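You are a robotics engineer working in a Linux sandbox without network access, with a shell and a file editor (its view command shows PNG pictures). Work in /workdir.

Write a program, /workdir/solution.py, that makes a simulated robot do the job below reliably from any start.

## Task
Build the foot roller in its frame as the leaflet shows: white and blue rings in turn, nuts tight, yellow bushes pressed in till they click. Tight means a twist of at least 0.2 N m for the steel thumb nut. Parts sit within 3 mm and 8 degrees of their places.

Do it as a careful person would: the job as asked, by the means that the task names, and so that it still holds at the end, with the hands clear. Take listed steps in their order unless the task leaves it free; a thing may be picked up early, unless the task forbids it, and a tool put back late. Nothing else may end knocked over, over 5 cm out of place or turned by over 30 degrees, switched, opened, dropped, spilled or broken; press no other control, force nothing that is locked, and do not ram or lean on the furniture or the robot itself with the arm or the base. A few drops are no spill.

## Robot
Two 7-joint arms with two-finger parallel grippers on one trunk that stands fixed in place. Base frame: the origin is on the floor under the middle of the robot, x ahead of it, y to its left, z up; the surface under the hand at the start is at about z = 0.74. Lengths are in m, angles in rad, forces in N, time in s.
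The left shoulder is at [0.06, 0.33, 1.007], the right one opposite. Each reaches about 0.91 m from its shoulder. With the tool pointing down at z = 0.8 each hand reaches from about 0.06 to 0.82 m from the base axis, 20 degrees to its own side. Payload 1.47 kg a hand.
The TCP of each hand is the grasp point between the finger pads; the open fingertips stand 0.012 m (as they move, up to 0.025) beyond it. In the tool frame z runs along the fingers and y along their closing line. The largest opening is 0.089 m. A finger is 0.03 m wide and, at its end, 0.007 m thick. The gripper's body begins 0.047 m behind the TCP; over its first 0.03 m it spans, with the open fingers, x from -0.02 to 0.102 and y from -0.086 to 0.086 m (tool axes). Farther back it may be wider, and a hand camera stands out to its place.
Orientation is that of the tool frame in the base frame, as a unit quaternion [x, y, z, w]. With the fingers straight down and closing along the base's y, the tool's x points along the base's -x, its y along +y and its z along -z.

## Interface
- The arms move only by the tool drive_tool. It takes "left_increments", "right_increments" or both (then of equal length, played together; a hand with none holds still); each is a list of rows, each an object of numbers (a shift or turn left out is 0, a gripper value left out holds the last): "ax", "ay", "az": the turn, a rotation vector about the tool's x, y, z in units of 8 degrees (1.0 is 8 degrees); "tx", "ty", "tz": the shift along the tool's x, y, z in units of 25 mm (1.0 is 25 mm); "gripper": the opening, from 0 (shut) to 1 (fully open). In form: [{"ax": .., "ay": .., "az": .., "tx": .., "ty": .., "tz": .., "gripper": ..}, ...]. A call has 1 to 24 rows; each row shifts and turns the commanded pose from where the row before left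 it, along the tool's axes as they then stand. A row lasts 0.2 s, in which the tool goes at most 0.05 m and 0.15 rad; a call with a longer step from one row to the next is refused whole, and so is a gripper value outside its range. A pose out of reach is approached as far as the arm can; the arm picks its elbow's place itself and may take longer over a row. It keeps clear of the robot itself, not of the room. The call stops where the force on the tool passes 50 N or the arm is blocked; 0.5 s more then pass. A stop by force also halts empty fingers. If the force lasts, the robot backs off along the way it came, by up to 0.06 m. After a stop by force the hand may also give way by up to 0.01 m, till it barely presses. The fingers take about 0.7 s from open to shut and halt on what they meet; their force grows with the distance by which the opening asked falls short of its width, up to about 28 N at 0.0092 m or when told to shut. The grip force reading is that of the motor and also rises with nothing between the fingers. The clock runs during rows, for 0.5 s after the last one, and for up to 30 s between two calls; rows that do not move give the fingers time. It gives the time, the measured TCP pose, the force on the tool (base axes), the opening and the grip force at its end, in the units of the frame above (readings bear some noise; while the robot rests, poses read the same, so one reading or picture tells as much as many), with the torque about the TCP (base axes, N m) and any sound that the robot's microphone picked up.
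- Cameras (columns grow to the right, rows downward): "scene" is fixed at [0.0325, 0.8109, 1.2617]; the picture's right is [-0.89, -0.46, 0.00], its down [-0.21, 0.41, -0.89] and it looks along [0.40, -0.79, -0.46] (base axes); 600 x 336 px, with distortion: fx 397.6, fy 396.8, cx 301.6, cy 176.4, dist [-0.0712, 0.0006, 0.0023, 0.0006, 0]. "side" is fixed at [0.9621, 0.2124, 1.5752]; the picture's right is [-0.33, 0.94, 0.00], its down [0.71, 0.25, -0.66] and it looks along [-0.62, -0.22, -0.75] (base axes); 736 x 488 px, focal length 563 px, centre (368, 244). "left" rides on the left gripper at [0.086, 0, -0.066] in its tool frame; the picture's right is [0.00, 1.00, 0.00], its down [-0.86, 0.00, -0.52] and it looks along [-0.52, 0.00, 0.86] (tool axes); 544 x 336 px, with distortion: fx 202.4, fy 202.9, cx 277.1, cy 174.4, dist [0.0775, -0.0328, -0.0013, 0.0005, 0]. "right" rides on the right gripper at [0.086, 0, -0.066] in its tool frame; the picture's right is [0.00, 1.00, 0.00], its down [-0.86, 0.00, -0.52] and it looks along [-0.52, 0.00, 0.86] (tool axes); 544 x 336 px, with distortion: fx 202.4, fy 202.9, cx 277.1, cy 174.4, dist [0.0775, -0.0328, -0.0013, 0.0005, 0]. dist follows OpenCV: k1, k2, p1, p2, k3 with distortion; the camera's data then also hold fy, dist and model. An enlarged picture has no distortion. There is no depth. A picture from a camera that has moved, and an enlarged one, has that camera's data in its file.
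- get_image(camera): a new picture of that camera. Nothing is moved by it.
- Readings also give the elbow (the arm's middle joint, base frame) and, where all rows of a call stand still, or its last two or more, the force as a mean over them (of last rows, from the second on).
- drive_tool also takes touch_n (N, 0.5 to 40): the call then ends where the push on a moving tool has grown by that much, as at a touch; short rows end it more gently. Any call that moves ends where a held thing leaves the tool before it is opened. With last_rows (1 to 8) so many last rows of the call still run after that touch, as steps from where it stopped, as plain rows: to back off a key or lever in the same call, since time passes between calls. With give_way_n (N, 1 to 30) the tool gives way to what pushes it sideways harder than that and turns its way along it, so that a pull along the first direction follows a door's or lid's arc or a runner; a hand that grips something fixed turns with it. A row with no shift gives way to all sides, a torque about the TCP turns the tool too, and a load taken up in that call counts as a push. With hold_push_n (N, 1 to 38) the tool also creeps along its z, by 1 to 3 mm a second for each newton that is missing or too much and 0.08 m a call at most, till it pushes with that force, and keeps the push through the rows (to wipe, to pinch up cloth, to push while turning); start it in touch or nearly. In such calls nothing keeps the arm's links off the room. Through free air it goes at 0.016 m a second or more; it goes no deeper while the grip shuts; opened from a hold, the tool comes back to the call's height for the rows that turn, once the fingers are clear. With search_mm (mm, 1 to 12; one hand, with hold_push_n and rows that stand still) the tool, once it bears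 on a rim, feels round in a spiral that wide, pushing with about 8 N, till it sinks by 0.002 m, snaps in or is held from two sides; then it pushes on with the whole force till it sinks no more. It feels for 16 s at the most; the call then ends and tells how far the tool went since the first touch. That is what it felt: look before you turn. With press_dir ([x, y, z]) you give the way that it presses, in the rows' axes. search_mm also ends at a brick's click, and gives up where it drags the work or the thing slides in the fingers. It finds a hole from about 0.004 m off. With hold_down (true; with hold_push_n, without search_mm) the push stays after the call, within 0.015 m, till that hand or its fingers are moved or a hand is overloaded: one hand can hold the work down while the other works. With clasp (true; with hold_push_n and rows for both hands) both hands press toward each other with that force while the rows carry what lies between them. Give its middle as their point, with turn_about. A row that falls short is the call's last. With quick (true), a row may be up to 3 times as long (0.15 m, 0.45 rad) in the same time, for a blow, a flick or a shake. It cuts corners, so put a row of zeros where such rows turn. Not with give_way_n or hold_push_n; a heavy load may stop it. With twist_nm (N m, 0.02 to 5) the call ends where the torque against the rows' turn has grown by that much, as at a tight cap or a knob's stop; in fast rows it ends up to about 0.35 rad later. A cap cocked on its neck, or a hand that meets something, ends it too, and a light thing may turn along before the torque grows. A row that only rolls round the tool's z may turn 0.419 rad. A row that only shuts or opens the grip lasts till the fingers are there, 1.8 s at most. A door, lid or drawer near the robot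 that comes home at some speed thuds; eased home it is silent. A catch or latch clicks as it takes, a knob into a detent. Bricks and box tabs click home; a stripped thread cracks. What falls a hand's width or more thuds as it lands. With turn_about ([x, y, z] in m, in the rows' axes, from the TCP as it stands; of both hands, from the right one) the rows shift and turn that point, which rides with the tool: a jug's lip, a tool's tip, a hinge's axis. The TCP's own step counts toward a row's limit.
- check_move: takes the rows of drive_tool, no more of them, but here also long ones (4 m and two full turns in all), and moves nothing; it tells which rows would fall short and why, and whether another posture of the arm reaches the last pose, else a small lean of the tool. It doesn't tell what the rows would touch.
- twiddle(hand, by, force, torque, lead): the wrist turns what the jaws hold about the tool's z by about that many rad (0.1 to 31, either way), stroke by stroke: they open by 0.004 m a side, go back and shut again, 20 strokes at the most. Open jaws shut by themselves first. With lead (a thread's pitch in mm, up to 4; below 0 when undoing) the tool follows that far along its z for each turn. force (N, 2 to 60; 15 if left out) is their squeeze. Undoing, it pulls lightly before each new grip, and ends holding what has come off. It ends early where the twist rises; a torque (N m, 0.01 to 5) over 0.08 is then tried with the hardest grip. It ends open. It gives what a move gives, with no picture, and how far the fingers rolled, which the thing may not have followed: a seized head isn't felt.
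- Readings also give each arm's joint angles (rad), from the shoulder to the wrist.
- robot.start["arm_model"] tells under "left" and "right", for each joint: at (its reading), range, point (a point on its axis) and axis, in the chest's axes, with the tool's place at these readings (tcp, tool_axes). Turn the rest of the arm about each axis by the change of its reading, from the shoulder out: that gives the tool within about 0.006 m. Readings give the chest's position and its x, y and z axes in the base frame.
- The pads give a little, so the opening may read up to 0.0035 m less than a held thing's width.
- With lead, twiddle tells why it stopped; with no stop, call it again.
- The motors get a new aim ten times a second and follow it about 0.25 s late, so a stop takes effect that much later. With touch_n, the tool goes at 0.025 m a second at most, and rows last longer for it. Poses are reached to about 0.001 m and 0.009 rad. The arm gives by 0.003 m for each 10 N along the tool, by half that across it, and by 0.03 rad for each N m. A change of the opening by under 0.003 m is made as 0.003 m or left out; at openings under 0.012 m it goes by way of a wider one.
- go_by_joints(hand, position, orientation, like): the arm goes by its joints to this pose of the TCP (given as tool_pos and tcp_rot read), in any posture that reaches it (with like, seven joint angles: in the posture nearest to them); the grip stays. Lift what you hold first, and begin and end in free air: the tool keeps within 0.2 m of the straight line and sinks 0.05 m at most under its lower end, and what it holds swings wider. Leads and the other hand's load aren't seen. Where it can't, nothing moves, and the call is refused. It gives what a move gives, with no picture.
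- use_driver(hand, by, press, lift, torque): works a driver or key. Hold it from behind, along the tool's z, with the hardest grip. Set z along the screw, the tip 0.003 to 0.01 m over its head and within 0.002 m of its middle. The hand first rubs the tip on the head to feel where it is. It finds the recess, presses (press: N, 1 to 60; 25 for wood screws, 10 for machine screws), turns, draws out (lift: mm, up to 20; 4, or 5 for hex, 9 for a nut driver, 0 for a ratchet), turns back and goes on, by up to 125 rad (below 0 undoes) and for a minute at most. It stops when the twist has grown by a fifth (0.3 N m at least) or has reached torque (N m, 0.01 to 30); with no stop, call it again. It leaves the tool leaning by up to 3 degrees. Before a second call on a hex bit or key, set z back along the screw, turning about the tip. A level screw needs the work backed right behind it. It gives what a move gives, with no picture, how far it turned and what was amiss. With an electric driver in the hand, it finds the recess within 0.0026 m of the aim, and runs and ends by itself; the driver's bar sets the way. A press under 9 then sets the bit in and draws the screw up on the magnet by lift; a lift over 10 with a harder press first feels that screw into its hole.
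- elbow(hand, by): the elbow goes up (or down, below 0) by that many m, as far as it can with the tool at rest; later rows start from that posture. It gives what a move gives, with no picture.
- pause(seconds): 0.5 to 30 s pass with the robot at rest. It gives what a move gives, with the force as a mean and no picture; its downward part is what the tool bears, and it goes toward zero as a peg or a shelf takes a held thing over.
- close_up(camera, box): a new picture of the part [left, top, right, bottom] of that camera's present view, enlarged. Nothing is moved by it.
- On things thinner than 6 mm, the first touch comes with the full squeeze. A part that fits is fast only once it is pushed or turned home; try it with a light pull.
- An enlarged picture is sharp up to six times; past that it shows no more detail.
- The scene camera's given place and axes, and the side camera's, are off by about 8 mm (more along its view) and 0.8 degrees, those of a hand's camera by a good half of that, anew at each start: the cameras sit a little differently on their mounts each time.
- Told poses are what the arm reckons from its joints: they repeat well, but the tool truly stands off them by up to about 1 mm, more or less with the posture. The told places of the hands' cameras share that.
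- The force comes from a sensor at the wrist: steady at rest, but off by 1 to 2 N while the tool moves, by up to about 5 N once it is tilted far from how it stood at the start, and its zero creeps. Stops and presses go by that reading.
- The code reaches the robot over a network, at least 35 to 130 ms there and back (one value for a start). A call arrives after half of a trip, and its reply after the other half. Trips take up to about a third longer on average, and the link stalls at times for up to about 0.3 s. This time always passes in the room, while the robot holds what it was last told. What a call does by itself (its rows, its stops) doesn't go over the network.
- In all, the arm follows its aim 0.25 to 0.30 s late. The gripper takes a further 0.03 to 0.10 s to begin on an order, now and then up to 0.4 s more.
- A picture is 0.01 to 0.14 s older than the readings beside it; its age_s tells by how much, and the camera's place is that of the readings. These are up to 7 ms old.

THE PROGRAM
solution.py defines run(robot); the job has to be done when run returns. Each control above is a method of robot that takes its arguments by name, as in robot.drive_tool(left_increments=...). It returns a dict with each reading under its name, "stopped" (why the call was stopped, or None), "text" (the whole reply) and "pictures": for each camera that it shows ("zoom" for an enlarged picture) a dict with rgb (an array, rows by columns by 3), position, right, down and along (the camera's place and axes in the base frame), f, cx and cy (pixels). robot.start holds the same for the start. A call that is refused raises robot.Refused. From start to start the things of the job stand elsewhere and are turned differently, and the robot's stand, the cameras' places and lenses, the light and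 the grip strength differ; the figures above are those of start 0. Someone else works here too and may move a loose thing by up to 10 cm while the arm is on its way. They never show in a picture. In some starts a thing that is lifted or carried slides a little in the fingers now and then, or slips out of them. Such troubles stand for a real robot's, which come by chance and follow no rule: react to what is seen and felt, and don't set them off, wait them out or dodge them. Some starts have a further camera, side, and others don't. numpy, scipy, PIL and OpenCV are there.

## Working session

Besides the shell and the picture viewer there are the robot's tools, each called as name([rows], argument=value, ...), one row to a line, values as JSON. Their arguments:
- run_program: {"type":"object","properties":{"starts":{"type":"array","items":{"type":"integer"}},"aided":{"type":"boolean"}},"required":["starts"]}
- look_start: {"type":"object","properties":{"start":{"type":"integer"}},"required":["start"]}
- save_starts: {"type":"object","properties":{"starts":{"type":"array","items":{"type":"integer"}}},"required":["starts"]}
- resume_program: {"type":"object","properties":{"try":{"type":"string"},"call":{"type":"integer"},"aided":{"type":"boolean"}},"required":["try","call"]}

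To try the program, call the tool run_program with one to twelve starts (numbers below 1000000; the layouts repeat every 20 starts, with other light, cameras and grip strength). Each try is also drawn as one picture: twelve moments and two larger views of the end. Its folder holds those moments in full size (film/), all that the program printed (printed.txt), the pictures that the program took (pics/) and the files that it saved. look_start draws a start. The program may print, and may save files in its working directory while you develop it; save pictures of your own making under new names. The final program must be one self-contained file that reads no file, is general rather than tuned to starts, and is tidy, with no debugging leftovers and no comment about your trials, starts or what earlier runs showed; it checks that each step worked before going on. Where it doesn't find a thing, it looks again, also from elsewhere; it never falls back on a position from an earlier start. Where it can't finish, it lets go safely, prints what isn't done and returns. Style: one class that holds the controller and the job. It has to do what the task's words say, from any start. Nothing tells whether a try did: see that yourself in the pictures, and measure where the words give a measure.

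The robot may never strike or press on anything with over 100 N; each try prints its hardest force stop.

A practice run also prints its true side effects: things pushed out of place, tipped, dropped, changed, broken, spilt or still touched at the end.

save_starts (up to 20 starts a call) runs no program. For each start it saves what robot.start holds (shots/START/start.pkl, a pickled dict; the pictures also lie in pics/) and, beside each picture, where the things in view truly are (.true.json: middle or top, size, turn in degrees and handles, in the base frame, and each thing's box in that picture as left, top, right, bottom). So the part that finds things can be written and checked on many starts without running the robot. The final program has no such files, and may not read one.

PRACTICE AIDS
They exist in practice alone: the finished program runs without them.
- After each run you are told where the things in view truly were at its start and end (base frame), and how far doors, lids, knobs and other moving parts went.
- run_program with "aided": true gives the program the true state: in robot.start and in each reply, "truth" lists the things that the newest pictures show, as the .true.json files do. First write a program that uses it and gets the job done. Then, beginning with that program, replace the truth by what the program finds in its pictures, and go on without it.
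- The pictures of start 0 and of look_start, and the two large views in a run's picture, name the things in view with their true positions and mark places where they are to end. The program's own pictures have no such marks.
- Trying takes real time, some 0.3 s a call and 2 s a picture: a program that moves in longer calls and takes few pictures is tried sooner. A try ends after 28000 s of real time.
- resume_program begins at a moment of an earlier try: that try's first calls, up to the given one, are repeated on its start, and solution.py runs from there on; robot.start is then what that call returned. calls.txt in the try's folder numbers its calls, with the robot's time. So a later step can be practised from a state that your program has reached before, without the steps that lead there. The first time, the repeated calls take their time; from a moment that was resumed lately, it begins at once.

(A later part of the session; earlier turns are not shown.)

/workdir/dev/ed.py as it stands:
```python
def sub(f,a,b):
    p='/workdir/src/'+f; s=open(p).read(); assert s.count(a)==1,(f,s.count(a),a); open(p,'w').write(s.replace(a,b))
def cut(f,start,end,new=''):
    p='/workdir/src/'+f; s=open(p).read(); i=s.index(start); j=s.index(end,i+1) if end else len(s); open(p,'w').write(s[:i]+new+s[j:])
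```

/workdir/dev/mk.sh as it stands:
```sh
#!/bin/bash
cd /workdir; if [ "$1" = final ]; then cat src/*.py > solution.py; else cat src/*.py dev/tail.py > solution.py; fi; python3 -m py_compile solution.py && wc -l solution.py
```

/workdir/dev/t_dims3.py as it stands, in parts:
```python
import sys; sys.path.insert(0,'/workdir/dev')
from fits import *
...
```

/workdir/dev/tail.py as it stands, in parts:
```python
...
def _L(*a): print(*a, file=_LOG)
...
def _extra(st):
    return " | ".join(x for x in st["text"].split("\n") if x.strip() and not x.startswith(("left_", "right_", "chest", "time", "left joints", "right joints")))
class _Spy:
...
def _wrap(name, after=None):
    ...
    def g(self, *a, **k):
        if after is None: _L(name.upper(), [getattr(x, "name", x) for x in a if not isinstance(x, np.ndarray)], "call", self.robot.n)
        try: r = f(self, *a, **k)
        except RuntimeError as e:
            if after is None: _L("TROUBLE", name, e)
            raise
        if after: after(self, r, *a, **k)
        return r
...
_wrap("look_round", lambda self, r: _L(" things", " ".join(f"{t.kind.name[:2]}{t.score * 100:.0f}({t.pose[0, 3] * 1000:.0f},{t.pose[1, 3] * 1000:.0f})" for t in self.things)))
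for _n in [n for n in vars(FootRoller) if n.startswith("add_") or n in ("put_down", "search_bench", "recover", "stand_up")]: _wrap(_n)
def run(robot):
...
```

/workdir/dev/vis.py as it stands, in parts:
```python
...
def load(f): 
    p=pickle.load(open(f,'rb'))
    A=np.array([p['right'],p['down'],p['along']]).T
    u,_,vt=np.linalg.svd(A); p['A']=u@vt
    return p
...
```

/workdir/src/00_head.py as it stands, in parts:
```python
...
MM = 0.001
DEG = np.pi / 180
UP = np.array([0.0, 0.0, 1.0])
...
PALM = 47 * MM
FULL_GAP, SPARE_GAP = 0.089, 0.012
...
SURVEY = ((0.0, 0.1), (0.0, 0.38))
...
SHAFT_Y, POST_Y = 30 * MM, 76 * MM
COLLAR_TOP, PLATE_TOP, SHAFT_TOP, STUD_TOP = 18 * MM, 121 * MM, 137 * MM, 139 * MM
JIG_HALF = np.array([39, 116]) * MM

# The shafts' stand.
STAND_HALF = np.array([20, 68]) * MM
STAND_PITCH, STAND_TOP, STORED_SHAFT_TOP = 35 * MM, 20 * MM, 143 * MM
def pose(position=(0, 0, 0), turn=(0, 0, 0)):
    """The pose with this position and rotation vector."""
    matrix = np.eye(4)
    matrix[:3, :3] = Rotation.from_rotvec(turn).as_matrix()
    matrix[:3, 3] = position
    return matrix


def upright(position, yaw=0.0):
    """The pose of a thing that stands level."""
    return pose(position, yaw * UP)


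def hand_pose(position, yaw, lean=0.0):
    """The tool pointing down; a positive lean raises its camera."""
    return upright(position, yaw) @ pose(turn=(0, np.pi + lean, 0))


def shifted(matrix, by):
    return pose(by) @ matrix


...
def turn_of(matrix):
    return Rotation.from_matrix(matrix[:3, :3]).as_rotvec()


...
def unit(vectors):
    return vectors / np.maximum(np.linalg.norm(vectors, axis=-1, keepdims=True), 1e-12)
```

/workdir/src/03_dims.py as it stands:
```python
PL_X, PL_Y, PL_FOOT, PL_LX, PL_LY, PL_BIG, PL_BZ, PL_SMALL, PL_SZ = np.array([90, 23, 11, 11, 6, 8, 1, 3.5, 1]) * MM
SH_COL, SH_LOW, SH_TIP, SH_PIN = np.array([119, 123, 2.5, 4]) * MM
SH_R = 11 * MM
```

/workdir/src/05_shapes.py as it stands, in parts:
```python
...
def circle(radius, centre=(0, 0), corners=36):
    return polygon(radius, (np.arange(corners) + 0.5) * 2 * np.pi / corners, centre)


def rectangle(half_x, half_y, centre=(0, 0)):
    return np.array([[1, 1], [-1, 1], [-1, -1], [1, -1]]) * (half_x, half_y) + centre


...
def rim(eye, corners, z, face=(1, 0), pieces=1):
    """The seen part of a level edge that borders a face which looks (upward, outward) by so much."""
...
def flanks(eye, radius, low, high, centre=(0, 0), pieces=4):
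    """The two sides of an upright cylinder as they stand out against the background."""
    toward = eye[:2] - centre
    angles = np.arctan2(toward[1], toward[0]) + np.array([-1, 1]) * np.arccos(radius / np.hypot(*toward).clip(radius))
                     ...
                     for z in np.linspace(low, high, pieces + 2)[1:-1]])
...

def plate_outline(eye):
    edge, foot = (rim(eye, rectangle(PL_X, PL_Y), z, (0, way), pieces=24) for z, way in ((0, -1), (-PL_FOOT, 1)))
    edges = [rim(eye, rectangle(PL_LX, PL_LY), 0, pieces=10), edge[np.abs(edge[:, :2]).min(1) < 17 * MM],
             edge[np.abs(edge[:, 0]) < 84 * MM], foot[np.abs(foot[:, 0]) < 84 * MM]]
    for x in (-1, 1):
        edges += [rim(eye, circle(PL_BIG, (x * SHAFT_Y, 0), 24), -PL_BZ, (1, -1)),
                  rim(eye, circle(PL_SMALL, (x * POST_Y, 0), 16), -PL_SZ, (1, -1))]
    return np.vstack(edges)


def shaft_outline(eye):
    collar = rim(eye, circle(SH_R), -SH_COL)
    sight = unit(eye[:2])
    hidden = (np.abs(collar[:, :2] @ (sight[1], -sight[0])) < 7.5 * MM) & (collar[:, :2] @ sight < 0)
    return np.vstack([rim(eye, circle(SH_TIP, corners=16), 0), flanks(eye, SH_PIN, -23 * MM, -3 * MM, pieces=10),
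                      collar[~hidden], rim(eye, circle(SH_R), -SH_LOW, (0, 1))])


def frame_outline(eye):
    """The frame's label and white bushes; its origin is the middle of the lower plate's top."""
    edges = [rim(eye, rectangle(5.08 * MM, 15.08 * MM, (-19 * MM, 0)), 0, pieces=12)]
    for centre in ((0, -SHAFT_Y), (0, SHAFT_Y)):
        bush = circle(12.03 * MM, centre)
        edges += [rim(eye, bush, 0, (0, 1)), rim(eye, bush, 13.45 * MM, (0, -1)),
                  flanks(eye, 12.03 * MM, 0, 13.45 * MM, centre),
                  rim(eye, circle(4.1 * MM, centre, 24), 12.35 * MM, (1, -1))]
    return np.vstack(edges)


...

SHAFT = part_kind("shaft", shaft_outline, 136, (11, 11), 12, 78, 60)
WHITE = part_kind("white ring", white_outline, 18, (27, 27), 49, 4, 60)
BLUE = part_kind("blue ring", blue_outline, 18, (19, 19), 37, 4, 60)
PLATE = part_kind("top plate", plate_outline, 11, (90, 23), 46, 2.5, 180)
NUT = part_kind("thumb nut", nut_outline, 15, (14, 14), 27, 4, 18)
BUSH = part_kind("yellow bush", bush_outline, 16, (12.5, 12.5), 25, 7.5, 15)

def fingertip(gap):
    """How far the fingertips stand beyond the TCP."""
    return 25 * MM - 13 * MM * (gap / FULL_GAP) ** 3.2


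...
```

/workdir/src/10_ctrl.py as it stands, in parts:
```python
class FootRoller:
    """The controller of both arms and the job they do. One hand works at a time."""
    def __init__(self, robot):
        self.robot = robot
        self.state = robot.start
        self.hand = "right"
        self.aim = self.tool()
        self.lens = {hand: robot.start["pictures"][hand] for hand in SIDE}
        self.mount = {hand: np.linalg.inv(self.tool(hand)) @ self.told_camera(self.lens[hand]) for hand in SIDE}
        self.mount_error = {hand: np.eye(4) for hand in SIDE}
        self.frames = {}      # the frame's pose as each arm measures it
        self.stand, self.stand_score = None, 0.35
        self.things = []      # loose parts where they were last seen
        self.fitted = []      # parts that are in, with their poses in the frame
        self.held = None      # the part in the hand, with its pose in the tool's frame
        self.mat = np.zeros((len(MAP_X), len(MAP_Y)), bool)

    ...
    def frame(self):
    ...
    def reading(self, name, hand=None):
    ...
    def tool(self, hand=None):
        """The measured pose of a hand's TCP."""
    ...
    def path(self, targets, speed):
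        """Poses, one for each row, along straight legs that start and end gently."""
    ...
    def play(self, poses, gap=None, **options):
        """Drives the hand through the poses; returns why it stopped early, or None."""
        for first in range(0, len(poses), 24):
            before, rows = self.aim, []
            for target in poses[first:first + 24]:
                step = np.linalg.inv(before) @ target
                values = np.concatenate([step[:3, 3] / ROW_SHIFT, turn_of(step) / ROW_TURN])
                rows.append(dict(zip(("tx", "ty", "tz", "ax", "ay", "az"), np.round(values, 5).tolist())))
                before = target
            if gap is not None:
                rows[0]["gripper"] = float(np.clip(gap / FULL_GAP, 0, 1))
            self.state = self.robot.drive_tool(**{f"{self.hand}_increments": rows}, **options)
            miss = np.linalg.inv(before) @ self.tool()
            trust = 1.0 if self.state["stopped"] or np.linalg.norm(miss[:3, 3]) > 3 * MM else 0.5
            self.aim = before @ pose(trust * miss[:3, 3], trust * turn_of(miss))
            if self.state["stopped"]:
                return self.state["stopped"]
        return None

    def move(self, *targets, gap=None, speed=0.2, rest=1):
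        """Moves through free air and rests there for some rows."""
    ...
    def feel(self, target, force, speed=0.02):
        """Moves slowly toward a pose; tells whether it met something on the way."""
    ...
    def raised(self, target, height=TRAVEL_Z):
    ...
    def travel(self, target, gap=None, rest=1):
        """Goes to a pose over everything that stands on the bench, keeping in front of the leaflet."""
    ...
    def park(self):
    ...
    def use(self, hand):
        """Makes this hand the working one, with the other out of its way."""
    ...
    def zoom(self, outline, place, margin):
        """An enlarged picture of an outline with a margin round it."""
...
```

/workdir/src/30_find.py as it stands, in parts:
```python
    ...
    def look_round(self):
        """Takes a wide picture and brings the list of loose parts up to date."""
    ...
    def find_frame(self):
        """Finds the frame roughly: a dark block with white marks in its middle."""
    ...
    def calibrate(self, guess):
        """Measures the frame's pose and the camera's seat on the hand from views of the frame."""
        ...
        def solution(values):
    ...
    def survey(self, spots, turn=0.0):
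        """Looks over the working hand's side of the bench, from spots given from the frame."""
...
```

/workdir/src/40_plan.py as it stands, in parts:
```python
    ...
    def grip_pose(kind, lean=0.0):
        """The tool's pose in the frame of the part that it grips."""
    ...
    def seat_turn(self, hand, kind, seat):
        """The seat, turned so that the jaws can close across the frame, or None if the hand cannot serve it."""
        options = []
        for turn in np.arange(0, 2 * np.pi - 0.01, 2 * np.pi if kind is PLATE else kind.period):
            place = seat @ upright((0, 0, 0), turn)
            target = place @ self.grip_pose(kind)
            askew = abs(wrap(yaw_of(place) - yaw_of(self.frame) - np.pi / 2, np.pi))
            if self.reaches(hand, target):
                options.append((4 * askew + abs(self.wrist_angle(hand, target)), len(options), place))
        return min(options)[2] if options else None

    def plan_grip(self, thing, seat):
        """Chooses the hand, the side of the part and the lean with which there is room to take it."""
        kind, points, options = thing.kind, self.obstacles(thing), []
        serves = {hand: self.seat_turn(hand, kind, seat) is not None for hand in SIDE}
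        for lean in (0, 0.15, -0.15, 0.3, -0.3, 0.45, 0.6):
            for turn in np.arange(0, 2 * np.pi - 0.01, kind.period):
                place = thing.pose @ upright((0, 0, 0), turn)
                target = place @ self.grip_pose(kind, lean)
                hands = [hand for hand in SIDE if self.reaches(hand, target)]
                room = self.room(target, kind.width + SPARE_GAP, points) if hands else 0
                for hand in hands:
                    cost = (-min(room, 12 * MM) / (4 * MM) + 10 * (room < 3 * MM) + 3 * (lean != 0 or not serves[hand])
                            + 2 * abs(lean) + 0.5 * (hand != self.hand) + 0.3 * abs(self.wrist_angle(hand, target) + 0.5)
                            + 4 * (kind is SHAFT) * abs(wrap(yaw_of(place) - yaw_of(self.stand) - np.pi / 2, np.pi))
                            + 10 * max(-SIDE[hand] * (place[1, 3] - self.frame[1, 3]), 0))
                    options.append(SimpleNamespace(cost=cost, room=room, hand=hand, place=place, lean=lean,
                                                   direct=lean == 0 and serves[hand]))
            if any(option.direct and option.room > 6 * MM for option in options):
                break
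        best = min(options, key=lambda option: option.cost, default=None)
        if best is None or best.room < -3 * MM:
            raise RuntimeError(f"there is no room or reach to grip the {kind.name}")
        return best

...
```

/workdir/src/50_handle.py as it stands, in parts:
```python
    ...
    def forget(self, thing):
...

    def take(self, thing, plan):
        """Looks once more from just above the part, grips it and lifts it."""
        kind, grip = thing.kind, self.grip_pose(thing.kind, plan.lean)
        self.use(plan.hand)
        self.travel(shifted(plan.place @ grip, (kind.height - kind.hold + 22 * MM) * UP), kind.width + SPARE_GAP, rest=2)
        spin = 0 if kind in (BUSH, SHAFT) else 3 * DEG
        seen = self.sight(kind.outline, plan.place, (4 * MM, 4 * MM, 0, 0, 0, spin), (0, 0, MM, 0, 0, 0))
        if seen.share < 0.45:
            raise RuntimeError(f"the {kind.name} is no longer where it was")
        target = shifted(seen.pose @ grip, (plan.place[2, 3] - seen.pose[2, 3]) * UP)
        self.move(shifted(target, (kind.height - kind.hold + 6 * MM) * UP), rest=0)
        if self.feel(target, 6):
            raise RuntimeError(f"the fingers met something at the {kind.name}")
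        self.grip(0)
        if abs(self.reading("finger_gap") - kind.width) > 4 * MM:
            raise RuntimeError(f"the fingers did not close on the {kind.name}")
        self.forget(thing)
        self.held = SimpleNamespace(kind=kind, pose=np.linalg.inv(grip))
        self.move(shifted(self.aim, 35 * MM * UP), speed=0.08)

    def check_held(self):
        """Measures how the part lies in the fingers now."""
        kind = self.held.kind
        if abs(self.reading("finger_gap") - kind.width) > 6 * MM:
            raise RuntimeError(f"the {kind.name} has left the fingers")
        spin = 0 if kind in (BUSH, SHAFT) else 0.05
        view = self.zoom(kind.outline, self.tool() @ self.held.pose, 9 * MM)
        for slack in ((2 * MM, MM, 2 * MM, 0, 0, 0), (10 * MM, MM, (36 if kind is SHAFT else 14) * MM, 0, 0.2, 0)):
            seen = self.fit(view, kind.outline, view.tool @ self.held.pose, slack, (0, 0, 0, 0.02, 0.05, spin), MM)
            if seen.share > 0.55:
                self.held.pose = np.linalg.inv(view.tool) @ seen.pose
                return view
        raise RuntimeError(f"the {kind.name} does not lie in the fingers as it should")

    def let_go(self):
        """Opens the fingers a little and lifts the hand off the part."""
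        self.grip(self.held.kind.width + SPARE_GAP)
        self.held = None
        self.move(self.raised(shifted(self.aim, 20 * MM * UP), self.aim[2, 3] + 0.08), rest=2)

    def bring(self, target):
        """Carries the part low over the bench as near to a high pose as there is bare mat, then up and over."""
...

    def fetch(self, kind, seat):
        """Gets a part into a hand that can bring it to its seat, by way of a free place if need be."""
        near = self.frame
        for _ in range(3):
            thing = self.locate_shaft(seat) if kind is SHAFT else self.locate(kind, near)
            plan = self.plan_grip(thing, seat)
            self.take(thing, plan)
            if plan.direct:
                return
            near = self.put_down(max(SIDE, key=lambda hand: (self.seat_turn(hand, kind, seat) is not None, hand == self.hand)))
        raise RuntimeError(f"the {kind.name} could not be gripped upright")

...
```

```bash
cd /workdir && rm src/03_dims.py && python3 - <<'EOF'
import sys; sys.path.insert(0,'/workdir/dev')
from ed import *
cut('05_shapes.py','def plate_outline','def frame_outline','''def plate_outline(eye):
    edge, foot = (rim(eye, rectangle(89.5 * MM, 22.85 * MM), z, (0, way), pieces=24) for z, way in ((0, -1), (-9.6 * MM, 1)))
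    edges = [rim(eye, rectangle(11.15 * MM, 6.15 * MM), 0, pieces=10), edge[np.abs(edge[:, :2]).min(1) < 17 * MM],
             edge[np.abs(edge[:, 0]) < 84 * MM], foot[np.abs(foot[:, 0]) < 84 * MM]]
    for x in (-1, 1):
        edges += [rim(eye, circle(8.35 * MM, (x * SHAFT_Y, 0), 24), -1.15 * MM, (1, -1)),
                  rim(eye, circle(3.5 * MM, (x * POST_Y, 0), 16), -1.3 * MM, (1, -1))]
    return np.vstack(edges)


def shaft_outline(eye):
    collar = rim(eye, circle(11.1 * MM), -119 * MM)
    sight = unit(eye[:2])
    hidden = (np.abs(collar[:, :2] @ (sight[1], -sight[0])) < 7.5 * MM) & (collar[:, :2] @ sight < 0)
    return np.vstack([rim(eye, circle(2.6 * MM, corners=16), 0), flanks(eye, 3.94 * MM, -23 * MM, -3 * MM, pieces=10),
                      collar[~hidden], rim(eye, circle(11.1 * MM), -123.2 * MM, (0, 1))])


''')
sub('05_shapes.py','136, (11, 11), 12, 78, 60)','136, (11, 11), 12, 86, 60)')
sub('05_shapes.py','''def fingertip(gap):''','''def leaflet():
    """The parts in the order of the leaflet, each with its pose in the frame."""
    steps = [(SHAFT, side * SHAFT_Y, SHAFT_TOP) for side in (1, -1)]
    for layer in range(5):
        top, white_y = COLLAR_TOP + (layer + 1) * WHITE.height, (-1) ** layer * SHAFT_Y
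        steps += [(BLUE, -white_y, top), (WHITE, white_y, top)]
    steps.append((PLATE, 0, PLATE_TOP))
    steps += [(NUT, side * POST_Y, PLATE_TOP + NUT.height) for side in (1, -1)]
    steps += [(BUSH, side * SHAFT_Y, PLATE_TOP + FLANGE) for side in (1, -1)]
    return [SimpleNamespace(kind=kind, pose=upright((0, y, top), 0 if kind in (WHITE, BLUE) else np.pi / 2))
            for kind, y, top in steps]


def fingertip(gap):''')
sub('00_head.py','JIG_HALF = ','HEX_TOP, FLANGE = 108 * MM, 9.5 * MM\nJIG_HALF = ')
sub('40_plan.py','np.arange(0, 2 * np.pi - 0.01, 2 * np.pi if kind is PLATE else kind.period)','np.arange(0, 2 * np.pi - 0.01, kind.period)')
sub('10_ctrl.py','''            miss = np.linalg.inv(before) @ self.tool()
            trust = 1.0 if self.state["stopped"] or np.linalg.norm(miss[:3, 3]) > 3 * MM else 0.5
''','''            self.clicks += any(sound in self.state["text"] for sound in ("snap", "click"))
            miss = np.linalg.inv(before) @ self.tool()
            trust = 1.0 if "commanded pose" in self.state["text"] else 0.5 * (np.linalg.norm(miss[:3, 3]) < 3 * MM)
''')
sub('10_ctrl.py','''        self.mat = np.zeros''','''        self.clicks = 0
        self.mat = np.zeros''')
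cut('50_handle.py','    def check_held','    def let_go','''    def check_held(self):
        """Measures how the part lies in the fingers now: as it was, slid along them, or slid and tipped."""
        kind = self.held.kind
        if abs(self.reading("finger_gap") - kind.width) > 6 * MM:
            raise RuntimeError(f"the {kind.name} has left the fingers")
        spin, slide = (0 if kind in (BUSH, SHAFT) else 0.05), (45 if kind is SHAFT else 14) * MM
        view = self.zoom(kind.outline, self.tool() @ self.held.pose, 9 * MM)
        best = None
        for slack, tip in (((2 * MM, MM, 2 * MM, 0, 0, 0), 0.01), ((3 * MM, MM, slide, 0, 0, 0), 0.02),
                           ((10 * MM, MM, slide, 0, 0.2, 0), 0.05)):
            seen = self.fit(view, kind.outline, view.tool @ self.held.pose, slack, (0, 0, 0, 0.01, tip, spin), MM)
            if best is None or seen.share > best.share + 0.05:
                best = seen
            if best.share > 0.68:
                break
        if best.share < 0.5:
            raise RuntimeError(f"the {kind.name} does not lie in the fingers as it should")
        self.held.pose = np.linalg.inv(view.tool) @ best.pose

''')
cut('50_handle.py','    def take(','    def check_held','''    def close_on(self, kind, place, lean=0.0):
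        """Looks once more from just above a part and grips it."""
        grip = self.grip_pose(kind, lean)
        self.travel(shifted(place @ grip, (kind.height - kind.hold + 22 * MM) * UP), kind.width + SPARE_GAP, rest=2)
        spin = 0 if kind in (BUSH, SHAFT) else 3 * DEG
        seen = self.sight(kind.outline, place, (4 * MM, 4 * MM, 0, 0, 0, spin), (0, 0, MM, 0, 0, 0))
        if seen.share < 0.45:
            raise RuntimeError(f"the {kind.name} is no longer where it was")
        target = shifted(seen.pose @ grip, (place[2, 3] - seen.pose[2, 3]) * UP)
        self.move(shifted(target, (kind.height - kind.hold + 6 * MM) * UP), rest=0)
        if self.feel(target, 6):
            raise RuntimeError(f"the fingers met something at the {kind.name}")
        self.grip(0)
        if abs(self.reading("finger_gap") - kind.width) > 4 * MM:
            raise RuntimeError(f"the fingers did not close on the {kind.name}")
        self.held = SimpleNamespace(kind=kind, pose=np.linalg.inv(grip))

    def take(self, thing, plan):
        self.use(plan.hand)
        self.close_on(thing.kind, plan.place, plan.lean)
        self.forget(thing)
        self.move(shifted(self.aim, 35 * MM * UP), speed=0.08)

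''')
open('src/60_job.py','w').write('''
    # ------------------------------------------------------------------ putting parts in

    def height_over(self, seat):
        """How far the held part stands over its seat."""
        return (self.tool() @ self.held.pose)[2, 3] - seat[2, 3]

    def tool_for(self, seat, height=0.0):
        """The tool's pose that holds the part at a height over its seat."""
        return shifted(seat, height * UP) @ np.linalg.inv(self.held.pose)

    def entry(self, kind, seat):
        """The height over its seat at which a part stands just clear of what it goes onto."""
        if kind is SHAFT:
            return 60 * MM
        return self.frame[2, 3] + STUD_TOP + 5 * MM + kind.height - seat[2, 3]

    def line_up(self, seat):
        """Brings the held part over its seat, allowing for how it lies in the fingers."""
        height = self.entry(self.held.kind, seat)
        self.bring(self.tool_for(seat, height))
        for _ in range(3):
            self.check_held()
            miss = np.linalg.inv(self.aim) @ self.tool_for(seat, height)
            self.move(self.tool_for(seat, height), rest=2)
            if np.linalg.norm(miss[:3, 3]) < 4 * MM and np.linalg.norm(turn_of(miss)) < 2 * DEG:
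                return

    def lower(self, seat, force, spare):
        """Lowers the held part to within spare of its seat; on a rim it feels for the way in."""
        self.feel(self.tool_for(seat, -3 * MM), force)
        if self.height_over(seat) > spare:
            self.play([self.aim] * 2, hold_push_n=10, search_mm=4)
        if self.height_over(seat) > spare:
            raise RuntimeError(f"the {self.held.kind.name} did not go in")

    def set_shaft(self, seat):
        self.lower(seat, 6, 5 * MM)
        self.let_go()

    def thread_ring(self, seat):
        """Takes a ring down over the shaft's hexagon, turning it if it catches, as far as the palm allows."""
        kind = self.held.kind
        for turn in (0, 12, -12, 24, -24):
            turned = seat @ upright((0, 0, 0), turn * DEG)
            if turn:
                self.move(self.tool_for(turned, self.height_over(seat) + 5 * MM))
            self.feel(self.raised(self.tool_for(turned, -2 * MM), self.frame[2, 3] + STUD_TOP + 4 * MM - PALM), 6)
            if seat[2, 3] + self.height_over(seat) - kind.height < self.frame[2, 3] + HEX_TOP - 8 * MM:
                return self.let_go()
        raise RuntimeError(f"the {kind.name} did not go onto the shaft")

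    def lay_plate(self, seat):
        self.lower(seat, 8, 3 * MM)
        self.let_go()

    def screw_nut(self, seat):
        """Runs a nut down its stud till the twist at the wrist tells that it is tight."""
        self.feel(self.tool_for(seat, 0), 4)
        for _ in range(5):
            self.state = self.robot.twiddle(hand=self.hand, by=31, force=15, torque=NUT_TWIST, lead=NUT_PITCH / MM)
            self.aim, stopped = self.tool(), self.state["stopped"]
            if stopped or self.height_over(seat) < -2.5 * MM:
                break
        self.let_go()
        if "torque asked" not in (stopped or ""):
            raise RuntimeError(f"the thumb nut did not come tight: {stopped or 'it turns freely'}")

    def press_bush(self, seat):
        """Sets a bush into the plate, then presses on its flange with the fingertips till it clicks."""
        self.lower(seat, 4, 8 * MM)
        self.let_go(20 * MM)
        on_flange = seat @ hand_pose((0, 0, fingertip(PRESS_GAP)), 0)
        self.move(shifted(on_flange, 14 * MM * UP), gap=PRESS_GAP, speed=0.05, rest=3)
        self.feel(on_flange, 4)
        self.play([self.aim] * 10, hold_push_n=PRESS_FORCE)
        self.move(shifted(on_flange, 80 * MM * UP), rest=2)
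        if self.clicks <= sum(part.kind is BUSH for part in self.fitted):
            raise RuntimeError("the yellow bush did not click")

    def on_spindle(self, kind, seat):
        """The pose of a part that is seen on its seat or caught above it, or None."""
        view = self.zoom(kind.outline, seat, 8 * MM)
        spin = 0 if kind in (BUSH, SHAFT) else 2 * DEG if kind is PLATE else min(kind.period / 2, 30 * DEG)
        seen = self.fit(view, kind.outline, seat, (2 * MM, 2 * MM, 2 * MM, 0, 0, spin))
        return seen.pose if seen.share > 0.4 else None

    def add(self, part):
        """Fetches a part and puts it in; after a mishap it looks how things stand and goes on from there."""
        kind = part.kind
        put_in = {SHAFT.name: self.set_shaft, PLATE.name: self.lay_plate, NUT.name: self.screw_nut,
                  BUSH.name: self.press_bush}.get(kind.name, self.thread_ring)
        for _ in range(4):
            try:
                if self.held is None:
                    self.fetch(kind, part.pose)
                seat = self.seat_turn(self.hand, kind, self.frame @ part.pose)
                self.line_up(seat)
                put_in(seat)
                if self.on_spindle(kind, seat) is not None:
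                    return self.fitted.append(part)
                raise ValueError("not seen on its seat")
            except RuntimeError as trouble:
                print(trouble)
                self.recover()
        raise ValueError("gave up")

    def recover(self):
        self.aim = self.tool()
        if self.held and self.reading("finger_gap") > 5 * MM:
            return self.move(shifted(self.aim, 40 * MM * UP))
        dropped, self.held = self.held, None
        self.move(self.raised(self.aim, 0.97))
        self.travel(self.aim, gap=FULL_GAP)
        self.look_round()
        if dropped:
            self.survey(SURVEY)

    # ------------------------------------------------------------------ the job

    def prepare(self):
        self.hand = "left"
        self.aim = self.tool()
        self.use("right")
        guess = self.find_frame()
        for hand in ("right", "left"):
            self.use(hand)
            self.calibrate(guess)
            guess = self.frame
            self.survey(SURVEY)
        for end in (-1, 1):
            place = self.stand @ upright((0, end * STAND_PITCH, STORED_SHAFT_TOP), np.pi / 2)
            self.things.append(SimpleNamespace(kind=SHAFT, pose=place, score=2.0))

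    def build(self):
        if not self.frames:
            self.prepare()
        for part in leaflet()[len(self.fitted):]:
            self.add(part)
        self.park()


def run(robot):
    FootRoller(robot).build()
''')
sub('00_head.py','# The shafts\' stand.','''# Tightening and pressing.
NUT_PITCH, NUT_TWIST = 1 * MM, 0.35
PRESS_GAP, PRESS_FORCE = 13 * MM, 36

# The shafts' stand.''')
sub('50_handle.py','''    def let_go(self):''','''    def let_go(self, lift=0.08):''')
sub('50_handle.py','''self.move(self.raised(shifted(self.aim, 20 * MM * UP), self.aim[2, 3] + 0.08), rest=2)''','''self.move(shifted(self.tool(), lift * UP), rest=2)''')
sub('50_handle.py','''    def fetch(self, kind, seat):
        """Gets a part into a hand that can bring it to its seat, by way of a free place if need be."""
        near = self.frame
''','''    def fetch(self, kind, place):
        """Gets a part into a hand that can bring it to its place in the frame, by way of the mat if need be."""
        near, seat = self.frame, self.frame @ place
        if kind is SHAFT:
            self.use("left" if place[1, 3] > 0 else "right")
''')
s=open('dev/tail.py').read()
s=s[:s.index('for _n in [n for n in vars')]+'''for _n in [n for n in vars(FootRoller) if n in ("put_down", "search_bench", "recover", "rescue", "set_shaft", "thread_ring", "lay_plate", "screw_nut", "press_bush", "fetch", "line_up")]:
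    _wrap(_n, (lambda *a, **k: None) if _n in ("set_shaft", "thread_ring", "lay_plate", "screw_nut", "press_bush", "fetch", "line_up") else None)
import zlib as _z, base64 as _b64, io as _io
_KINDS = {k.name: k for k in (SHAFT, WHITE, BLUE, PLATE, NUT, BUSH)}
class _P(_pk.Pickler):
    def persistent_id(s, o):
        if isinstance(o, SimpleNamespace) and getattr(o, "name", None) in _KINDS and _KINDS[o.name] is o: return o.name
class _U(_pk.Unpickler):
    def persistent_load(s, n): return _KINDS[n]
def _save(job):
    d = {k: v for k, v in vars(job).items() if k not in ("robot", "state")}
    d["lens"] = {h: dict(p, rgb=np.zeros_like(p["rgb"])) for h, p in job.lens.items()}
    b = _io.BytesIO(); _P(b).dump(d); open(f"state{job.robot.n:03d}.z", "wb").write(_z.compress(b.getvalue()))
_add = FootRoller.add
def _add2(self, part):
    _save(self); _L("ADD", len(self.fitted), part.kind.name, round(part.pose[1, 3] * 1000), "call", self.robot.n); return _add(self, part)
FootRoller.add = _add2
_rec = FootRoller.recover
def _rec2(self, *a):
    _save(self); return _rec(self, *a)
FootRoller.recover = _rec2
_print = print
def print(*a, **k):
    if "file" in k: return _print(*a, **k)
    _print("TROUBLE", *a, file=_LOG); _print(*a)
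_STATE, _FIRST, _PRE = None, 0, None
def run(robot):
    spy = _Spy(robot)
    if _STATE:
        job = FootRoller.__new__(FootRoller); vars(job).update(_U(_io.BytesIO(_z.decompress(_b64.b64decode(_STATE)))).load())
        job.robot, job.state, spy.n = spy, robot.start, _FIRST
    else: job = FootRoller(spy)
    spy.job = job
    try:
        if _PRE: _PRE(job)
        job.build()
    except Exception: _print(_tb.format_exc()[-200:]); _L(_tb.format_exc())
    _print("fitted", len(job.fitted), "calls", spy.n)
'''
s=s.replace('''            if after is None: _L("TROUBLE", name, e)
''','')
s=s.replace('"left joints", "right joints"','"left joints", "right joints"')
open('dev/tail.py','w').write(s)
open('dev/mk.sh','w').write('''#!/bin/bash
# mk.sh [final | resume RUNPREFIX CALL [extra.py] | with extra.py]
cd /workdir; if [ "$1" = final ]; then cat src/*.py > solution.py; else cat src/*.py dev/tail.py > solution.py; fi
if [ "$1" = resume ]; then echo "_STATE, _FIRST = '$(base64 -w0 $(ls -d runs/$2*|head -1)/state$(printf %03d $3).z)', $3" >> solution.py; [ -n "$4" ] && cat $4 >> solution.py; fi
if [ "$1" = with ]; then cat $2 >> solution.py; fi
python3 -m py_compile solution.py && wc -l solution.py
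''')
EOF
dev/mk.sh && python3 -m pyflakes solution.py 2>/dev/null | head
```

```text
1157 solution.py
```

run_program(starts=[5,2,7,8])

```text
start 5: the program ran to its end; ended at 1025 s after 380 calls; force stops 0; side effects: fr bush0 is still touched; picture: runs/013_start5/film.png
truly, at the start (base frame, m): hexagon shaft middle [0.325, 0.085, 0.815], turned -90.0 degrees; knobbed ring middle [0.545, 0.284, 0.749], turned -124.0 degrees; ribbed ring middle [0.413, -0.221, 0.749], turned -120.0 degrees; knobbed ring middle [0.538, 0.112, 0.749], turned 128.0 degrees; ribbed ring middle [0.559, -0.074, 0.749], turned 171.0 degrees; knobbed ring middle [0.581, 0.418, 0.749], turned 112.0 degrees; hexagon shaft middle [0.325, 0.015, 0.815], turned -90.0 degrees; ribbed ring middle [0.296, -0.212, 0.749], turned -142.0 degrees; knobbed ring middle [0.303, -0.094, 0.749], turned -120.0 degrees; ribbed ring middle [0.339, -0.348, 0.749], turned -162.0 degrees; knobbed ring middle [0.424, 0.22, 0.749], turned 120.0 degrees; ribbed ring middle [0.524, -0.453, 0.749], turned -23.0 degrees; side plate middle [0.338, 0.355, 0.745], turned -85.0 degrees; flanged bush middle [0.259, 0.045, 0.748], turned 113.0 degrees; steel thumb nut middle [0.423, -0.298, 0.747], turned -108.0 degrees; flanged bush middle [0.382, 0.104, 0.748], turned -177.0 degrees
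truly, at the end (base frame, m): hexagon shaft middle [0.455, 0.08, 0.823], turned -69.0 degrees; knobbed ring middle [0.455, 0.02, 0.835], turned -180.0 degrees; ribbed ring middle [0.456, 0.08, 0.799], turned -99.0 degrees; knobbed ring middle [0.455, 0.08, 0.781], turned 84.0 degrees; ribbed ring middle [0.456, 0.02, 0.781], turned -180.0 degrees; knobbed ring middle [0.455, 0.08, 0.853], turned 81.0 degrees; hexagon shaft middle [0.455, 0.02, 0.823], turned -90.0 degrees; ribbed ring middle [0.456, 0.02, 0.817], turned -120.0 degrees; knobbed ring middle [0.455, 0.08, 0.817], turned -99.0 degrees; ribbed ring middle [0.455, 0.08, 0.835], turned -99.0 degrees; knobbed ring middle [0.456, 0.02, 0.799], turned -180.0 degrees; ribbed ring middle [0.455, 0.02, 0.853], turned 0.0 degrees; side plate middle [0.456, 0.05, 0.869], turned -90.0 degrees; flanged bush middle [0.457, 0.079, 0.929], turned 113.0 degrees; steel thumb nut middle [0.455, 0.126, 0.882], turned -68.0 degrees; flanged bush middle [0.456, 0.08, 0.877], turned -134.0 degrees
the left arm did not arrive: out of reach
the yellow bush did not go in
the yellow bush did not go in
the yellow bush did not go in
                                                                                           ~~~~^^^^^^^^^^^^
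  File "solution.py", line 1040, in add
    raise ValueError("gave up")
ValueError: gave up

fitted 15 calls 380

start 2: the program ran to its end; ended at 1091 s after 389 calls; force stops 0; side effects: fr bush0 is still touched; picture: runs/013_start2/film.png
truly, at the start (base frame, m): hexagon shaft middle [0.325, 0.035, 0.815], turned -90.0 degrees; knobbed ring middle [0.529, 0.19, 0.749], turned -100.0 degrees; ribbed ring middle [0.34, -0.148, 0.749], turned 154.0 degrees; knobbed ring middle [0.459, 0.275, 0.749], turned 13.0 degrees; ribbed ring middle [0.545, 0.013, 0.749], turned -158.0 degrees; knobbed ring middle [0.613, 0.288, 0.749], turned -166.0 degrees; hexagon shaft middle [0.325, -0.035, 0.815], turned -90.0 degrees; ribbed ring middle [0.542, -0.062, 0.749], turned -83.0 degrees; knobbed ring middle [0.445, 0.162, 0.749], turned 61.0 degrees; ribbed ring middle [0.459, -0.167, 0.749], turned -46.0 degrees; knobbed ring middle [0.444, 0.504, 0.749], turned 3.0 degrees; ribbed ring middle [0.3, -0.356, 0.749], turned 24.0 degrees; side plate middle [0.308, 0.298, 0.745], turned 66.0 degrees; flanged bush middle [0.272, -0.288, 0.748], turned -103.0 degrees; steel thumb nut middle [0.377, -0.083, 0.747], turned 179.0 degrees; flanged bush middle [0.591, -0.293, 0.748], turned -41.0 degrees
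truly, at the end (base frame, m): hexagon shaft middle [0.455, 0.03, 0.823], turned -81.0 degrees; knobbed ring middle [0.455, -0.03, 0.799], turned -114.0 degrees; ribbed ring middle [0.455, 0.03, 0.835], turned -172.0 degrees; knobbed ring middle [0.455, 0.03, 0.817], turned 8.0 degrees; ribbed ring middle [0.455, -0.03, 0.781], turned -174.0 degrees; knobbed ring middle [0.455, -0.03, 0.835], turned -173.0 degrees; hexagon shaft middle [0.455, -0.03, 0.823], turned -84.0 degrees; ribbed ring middle [0.455, 0.03, 0.799], turned -52.0 degrees; knobbed ring middle [0.455, 0.03, 0.781], turned 128.0 degrees; ribbed ring middle [0.455, -0.03, 0.817], turned -113.0 degrees; knobbed ring middle [0.455, 0.03, 0.853], turned -52.0 degrees; ribbed ring middle [0.455, -0.03, 0.853], turned 67.0 degrees; side plate middle [0.456, 0.0, 0.869], turned 90.0 degrees; flanged bush middle [0.448, 0.027, 0.927], turned -56.0 degrees; steel thumb nut middle [0.455, 0.076, 0.882], turned 166.0 degrees; flanged bush middle [0.456, 0.03, 0.877], turned 17.0 degrees
the thumb nut is no longer where it was
the right arm did not arrive: stopped in row 2 (right hand): the held thing left the tool; the commanded pose is now the measured one
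the yellow bush did not go in
the yellow bush did not go in
the yellow bush did not go in
                                                                                           ~~~~^^^^^^^^^^^^
  File "solution.py", line 1040, in add
    raise ValueError("gave up")
ValueError: gave up

fitted 15 calls 389

start 7: the program ran to its end; ended at 1031 s after 475 calls; force stops 0; side effects: none; picture: runs/013_start7/film.png
truly, at the start (base frame, m): hexagon shaft middle [0.325, 0.035, 0.815], turned -90.0 degrees; knobbed ring middle [0.544, 0.052, 0.749], turned 11.0 degrees; ribbed ring middle [0.38, -0.221, 0.749], turned 130.0 degrees; knobbed ring middle [0.541, 0.134, 0.749], turned 11.0 degrees; ribbed ring middle [0.325, -0.286, 0.749], turned -14.0 degrees; knobbed ring middle [0.587, 0.429, 0.749], turned -105.0 degrees; hexagon shaft middle [0.325, -0.035, 0.815], turned -90.0 degrees; ribbed ring middle [0.661, -0.367, 0.749], turned 155.0 degrees; knobbed ring middle [0.355, 0.405, 0.749], turned 4.0 degrees; ribbed ring middle [0.509, -0.452, 0.749], turned 89.0 degrees; knobbed ring middle [0.261, 0.014, 0.749], turned -75.0 degrees; ribbed ring middle [0.547, -0.075, 0.749], turned 156.0 degrees; side plate middle [0.456, 0.271, 0.745], turned -154.0 degrees; flanged bush middle [0.315, 0.14, 0.748], turned -109.0 degrees; steel thumb nut middle [0.372, -0.519, 0.747], turned -143.0 degrees; flanged bush middle [0.408, -0.155, 0.748], turned -29.0 degrees
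truly, at the end (base frame, m): hexagon shaft middle [0.455, 0.03, 0.823], turned -90.0 degrees; knobbed ring middle [0.455, 0.03, 0.781], turned 61.0 degrees; ribbed ring middle [0.455, 0.03, 0.799], turned 120.0 degrees; knobbed ring middle [0.455, -0.03, 0.799], turned 60.0 degrees; ribbed ring middle [0.455, -0.03, 0.817], turned 0.0 degrees; knobbed ring middle [0.455, 0.03, 0.853], turned -120.0 degrees; hexagon shaft middle [0.455, -0.03, 0.823], turned -90.0 degrees; ribbed ring middle [0.455, 0.03, 0.835], turned 180.0 degrees; knobbed ring middle [0.455, -0.03, 0.835], turned -60.0 degrees; ribbed ring middle [0.455, -0.03, 0.853], turned 119.0 degrees; knobbed ring middle [0.455, 0.03, 0.817], turned -180.0 degrees; ribbed ring middle [0.455, -0.03, 0.781], turned 117.0 degrees; side plate middle [0.455, 0.0, 0.869], turned 90.0 degrees; flanged bush middle [0.315, 0.14, 0.748], turned -109.0 degrees; steel thumb nut middle [0.455, -0.076, 0.888], turned 99.0 degrees; flanged bush middle [0.408, -0.155, 0.748], turned -29.0 degrees
the thumb nut did not come tight: the grip shut on nothing
no thumb nut was found
no thumb nut was found
no thumb nut was found
                                                                                           ~~~~^^^^^^^^^^^^
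  File "solution.py", line 1040, in add
    raise ValueError("gave up")
ValueError: gave up

fitted 14 calls 475

start 8: the program ran to its end; ended at 1138 s after 438 calls; force stops 0; side effects: none; picture: runs/013_start8/film.png
truly, at the start (base frame, m): hexagon shaft middle [0.425, 0.035, 0.815], turned -90.0 degrees; knobbed ring middle [0.357, -0.006, 0.749], turned 179.0 degrees; ribbed ring middle [0.37, -0.428, 0.749], turned -125.0 degrees; knobbed ring middle [0.522, 0.186, 0.749], turned -172.0 degrees; ribbed ring middle [0.528, -0.441, 0.749], turned -5.0 degrees; knobbed ring middle [0.615, 0.41, 0.749], turned 159.0 degrees; hexagon shaft middle [0.425, -0.035, 0.815], turned -90.0 degrees; ribbed ring middle [0.669, -0.259, 0.749], turned -39.0 degrees; knobbed ring middle [0.444, 0.097, 0.749], turned 86.0 degrees; ribbed ring middle [0.696, -0.105, 0.749], turned -87.0 degrees; knobbed ring middle [0.525, 0.459, 0.749], turned 178.0 degrees; ribbed ring middle [0.526, -0.312, 0.749], turned -48.0 degrees; side plate middle [0.428, 0.242, 0.745], turned -83.0 degrees; flanged bush middle [0.45, -0.314, 0.748], turned -44.0 degrees; steel thumb nut middle [0.597, -0.243, 0.747], turned -37.0 degrees; flanged bush middle [0.422, -0.108, 0.748], turned 154.0 degrees
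truly, at the end (base frame, m): hexagon shaft middle [0.555, 0.03, 0.823], turned -90.0 degrees; knobbed ring middle [0.555, 0.03, 0.817], turned -120.0 degrees; ribbed ring middle [0.555, -0.03, 0.853], turned -61.0 degrees; knobbed ring middle [0.555, -0.03, 0.799], turned -122.0 degrees; ribbed ring middle [0.555, 0.03, 0.835], turned 59.0 degrees; knobbed ring middle [0.555, -0.03, 0.835], turned 120.0 degrees; hexagon shaft middle [0.555, -0.03, 0.823], turned -92.0 degrees; ribbed ring middle [0.555, 0.03, 0.799], turned 1.0 degrees; knobbed ring middle [0.555, 0.03, 0.781], turned 121.0 degrees; ribbed ring middle [0.555, -0.03, 0.781], turned -122.0 degrees; knobbed ring middle [0.555, 0.03, 0.853], turned 119.0 degrees; ribbed ring middle [0.555, -0.03, 0.817], turned 1.0 degrees; side plate middle [0.555, 0.0, 0.869], turned -90.0 degrees; flanged bush middle [0.45, -0.314, 0.748], turned -44.0 degrees; steel thumb nut middle [0.554, 0.074, 0.902], turned -20.0 degrees; flanged bush middle [0.422, -0.108, 0.748], turned 154.0 degrees
the thumb nut did not come tight: the grip shut on nothing
the thumb nut did not come tight: it turns freely
no thumb nut was found
no thumb nut was found
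                                                                                           ~~~~^^^^^^^^^^^^
  File "solution.py", line 1040, in add
    raise ValueError("gave up")
ValueError: gave up

fitted 13 calls 438
```

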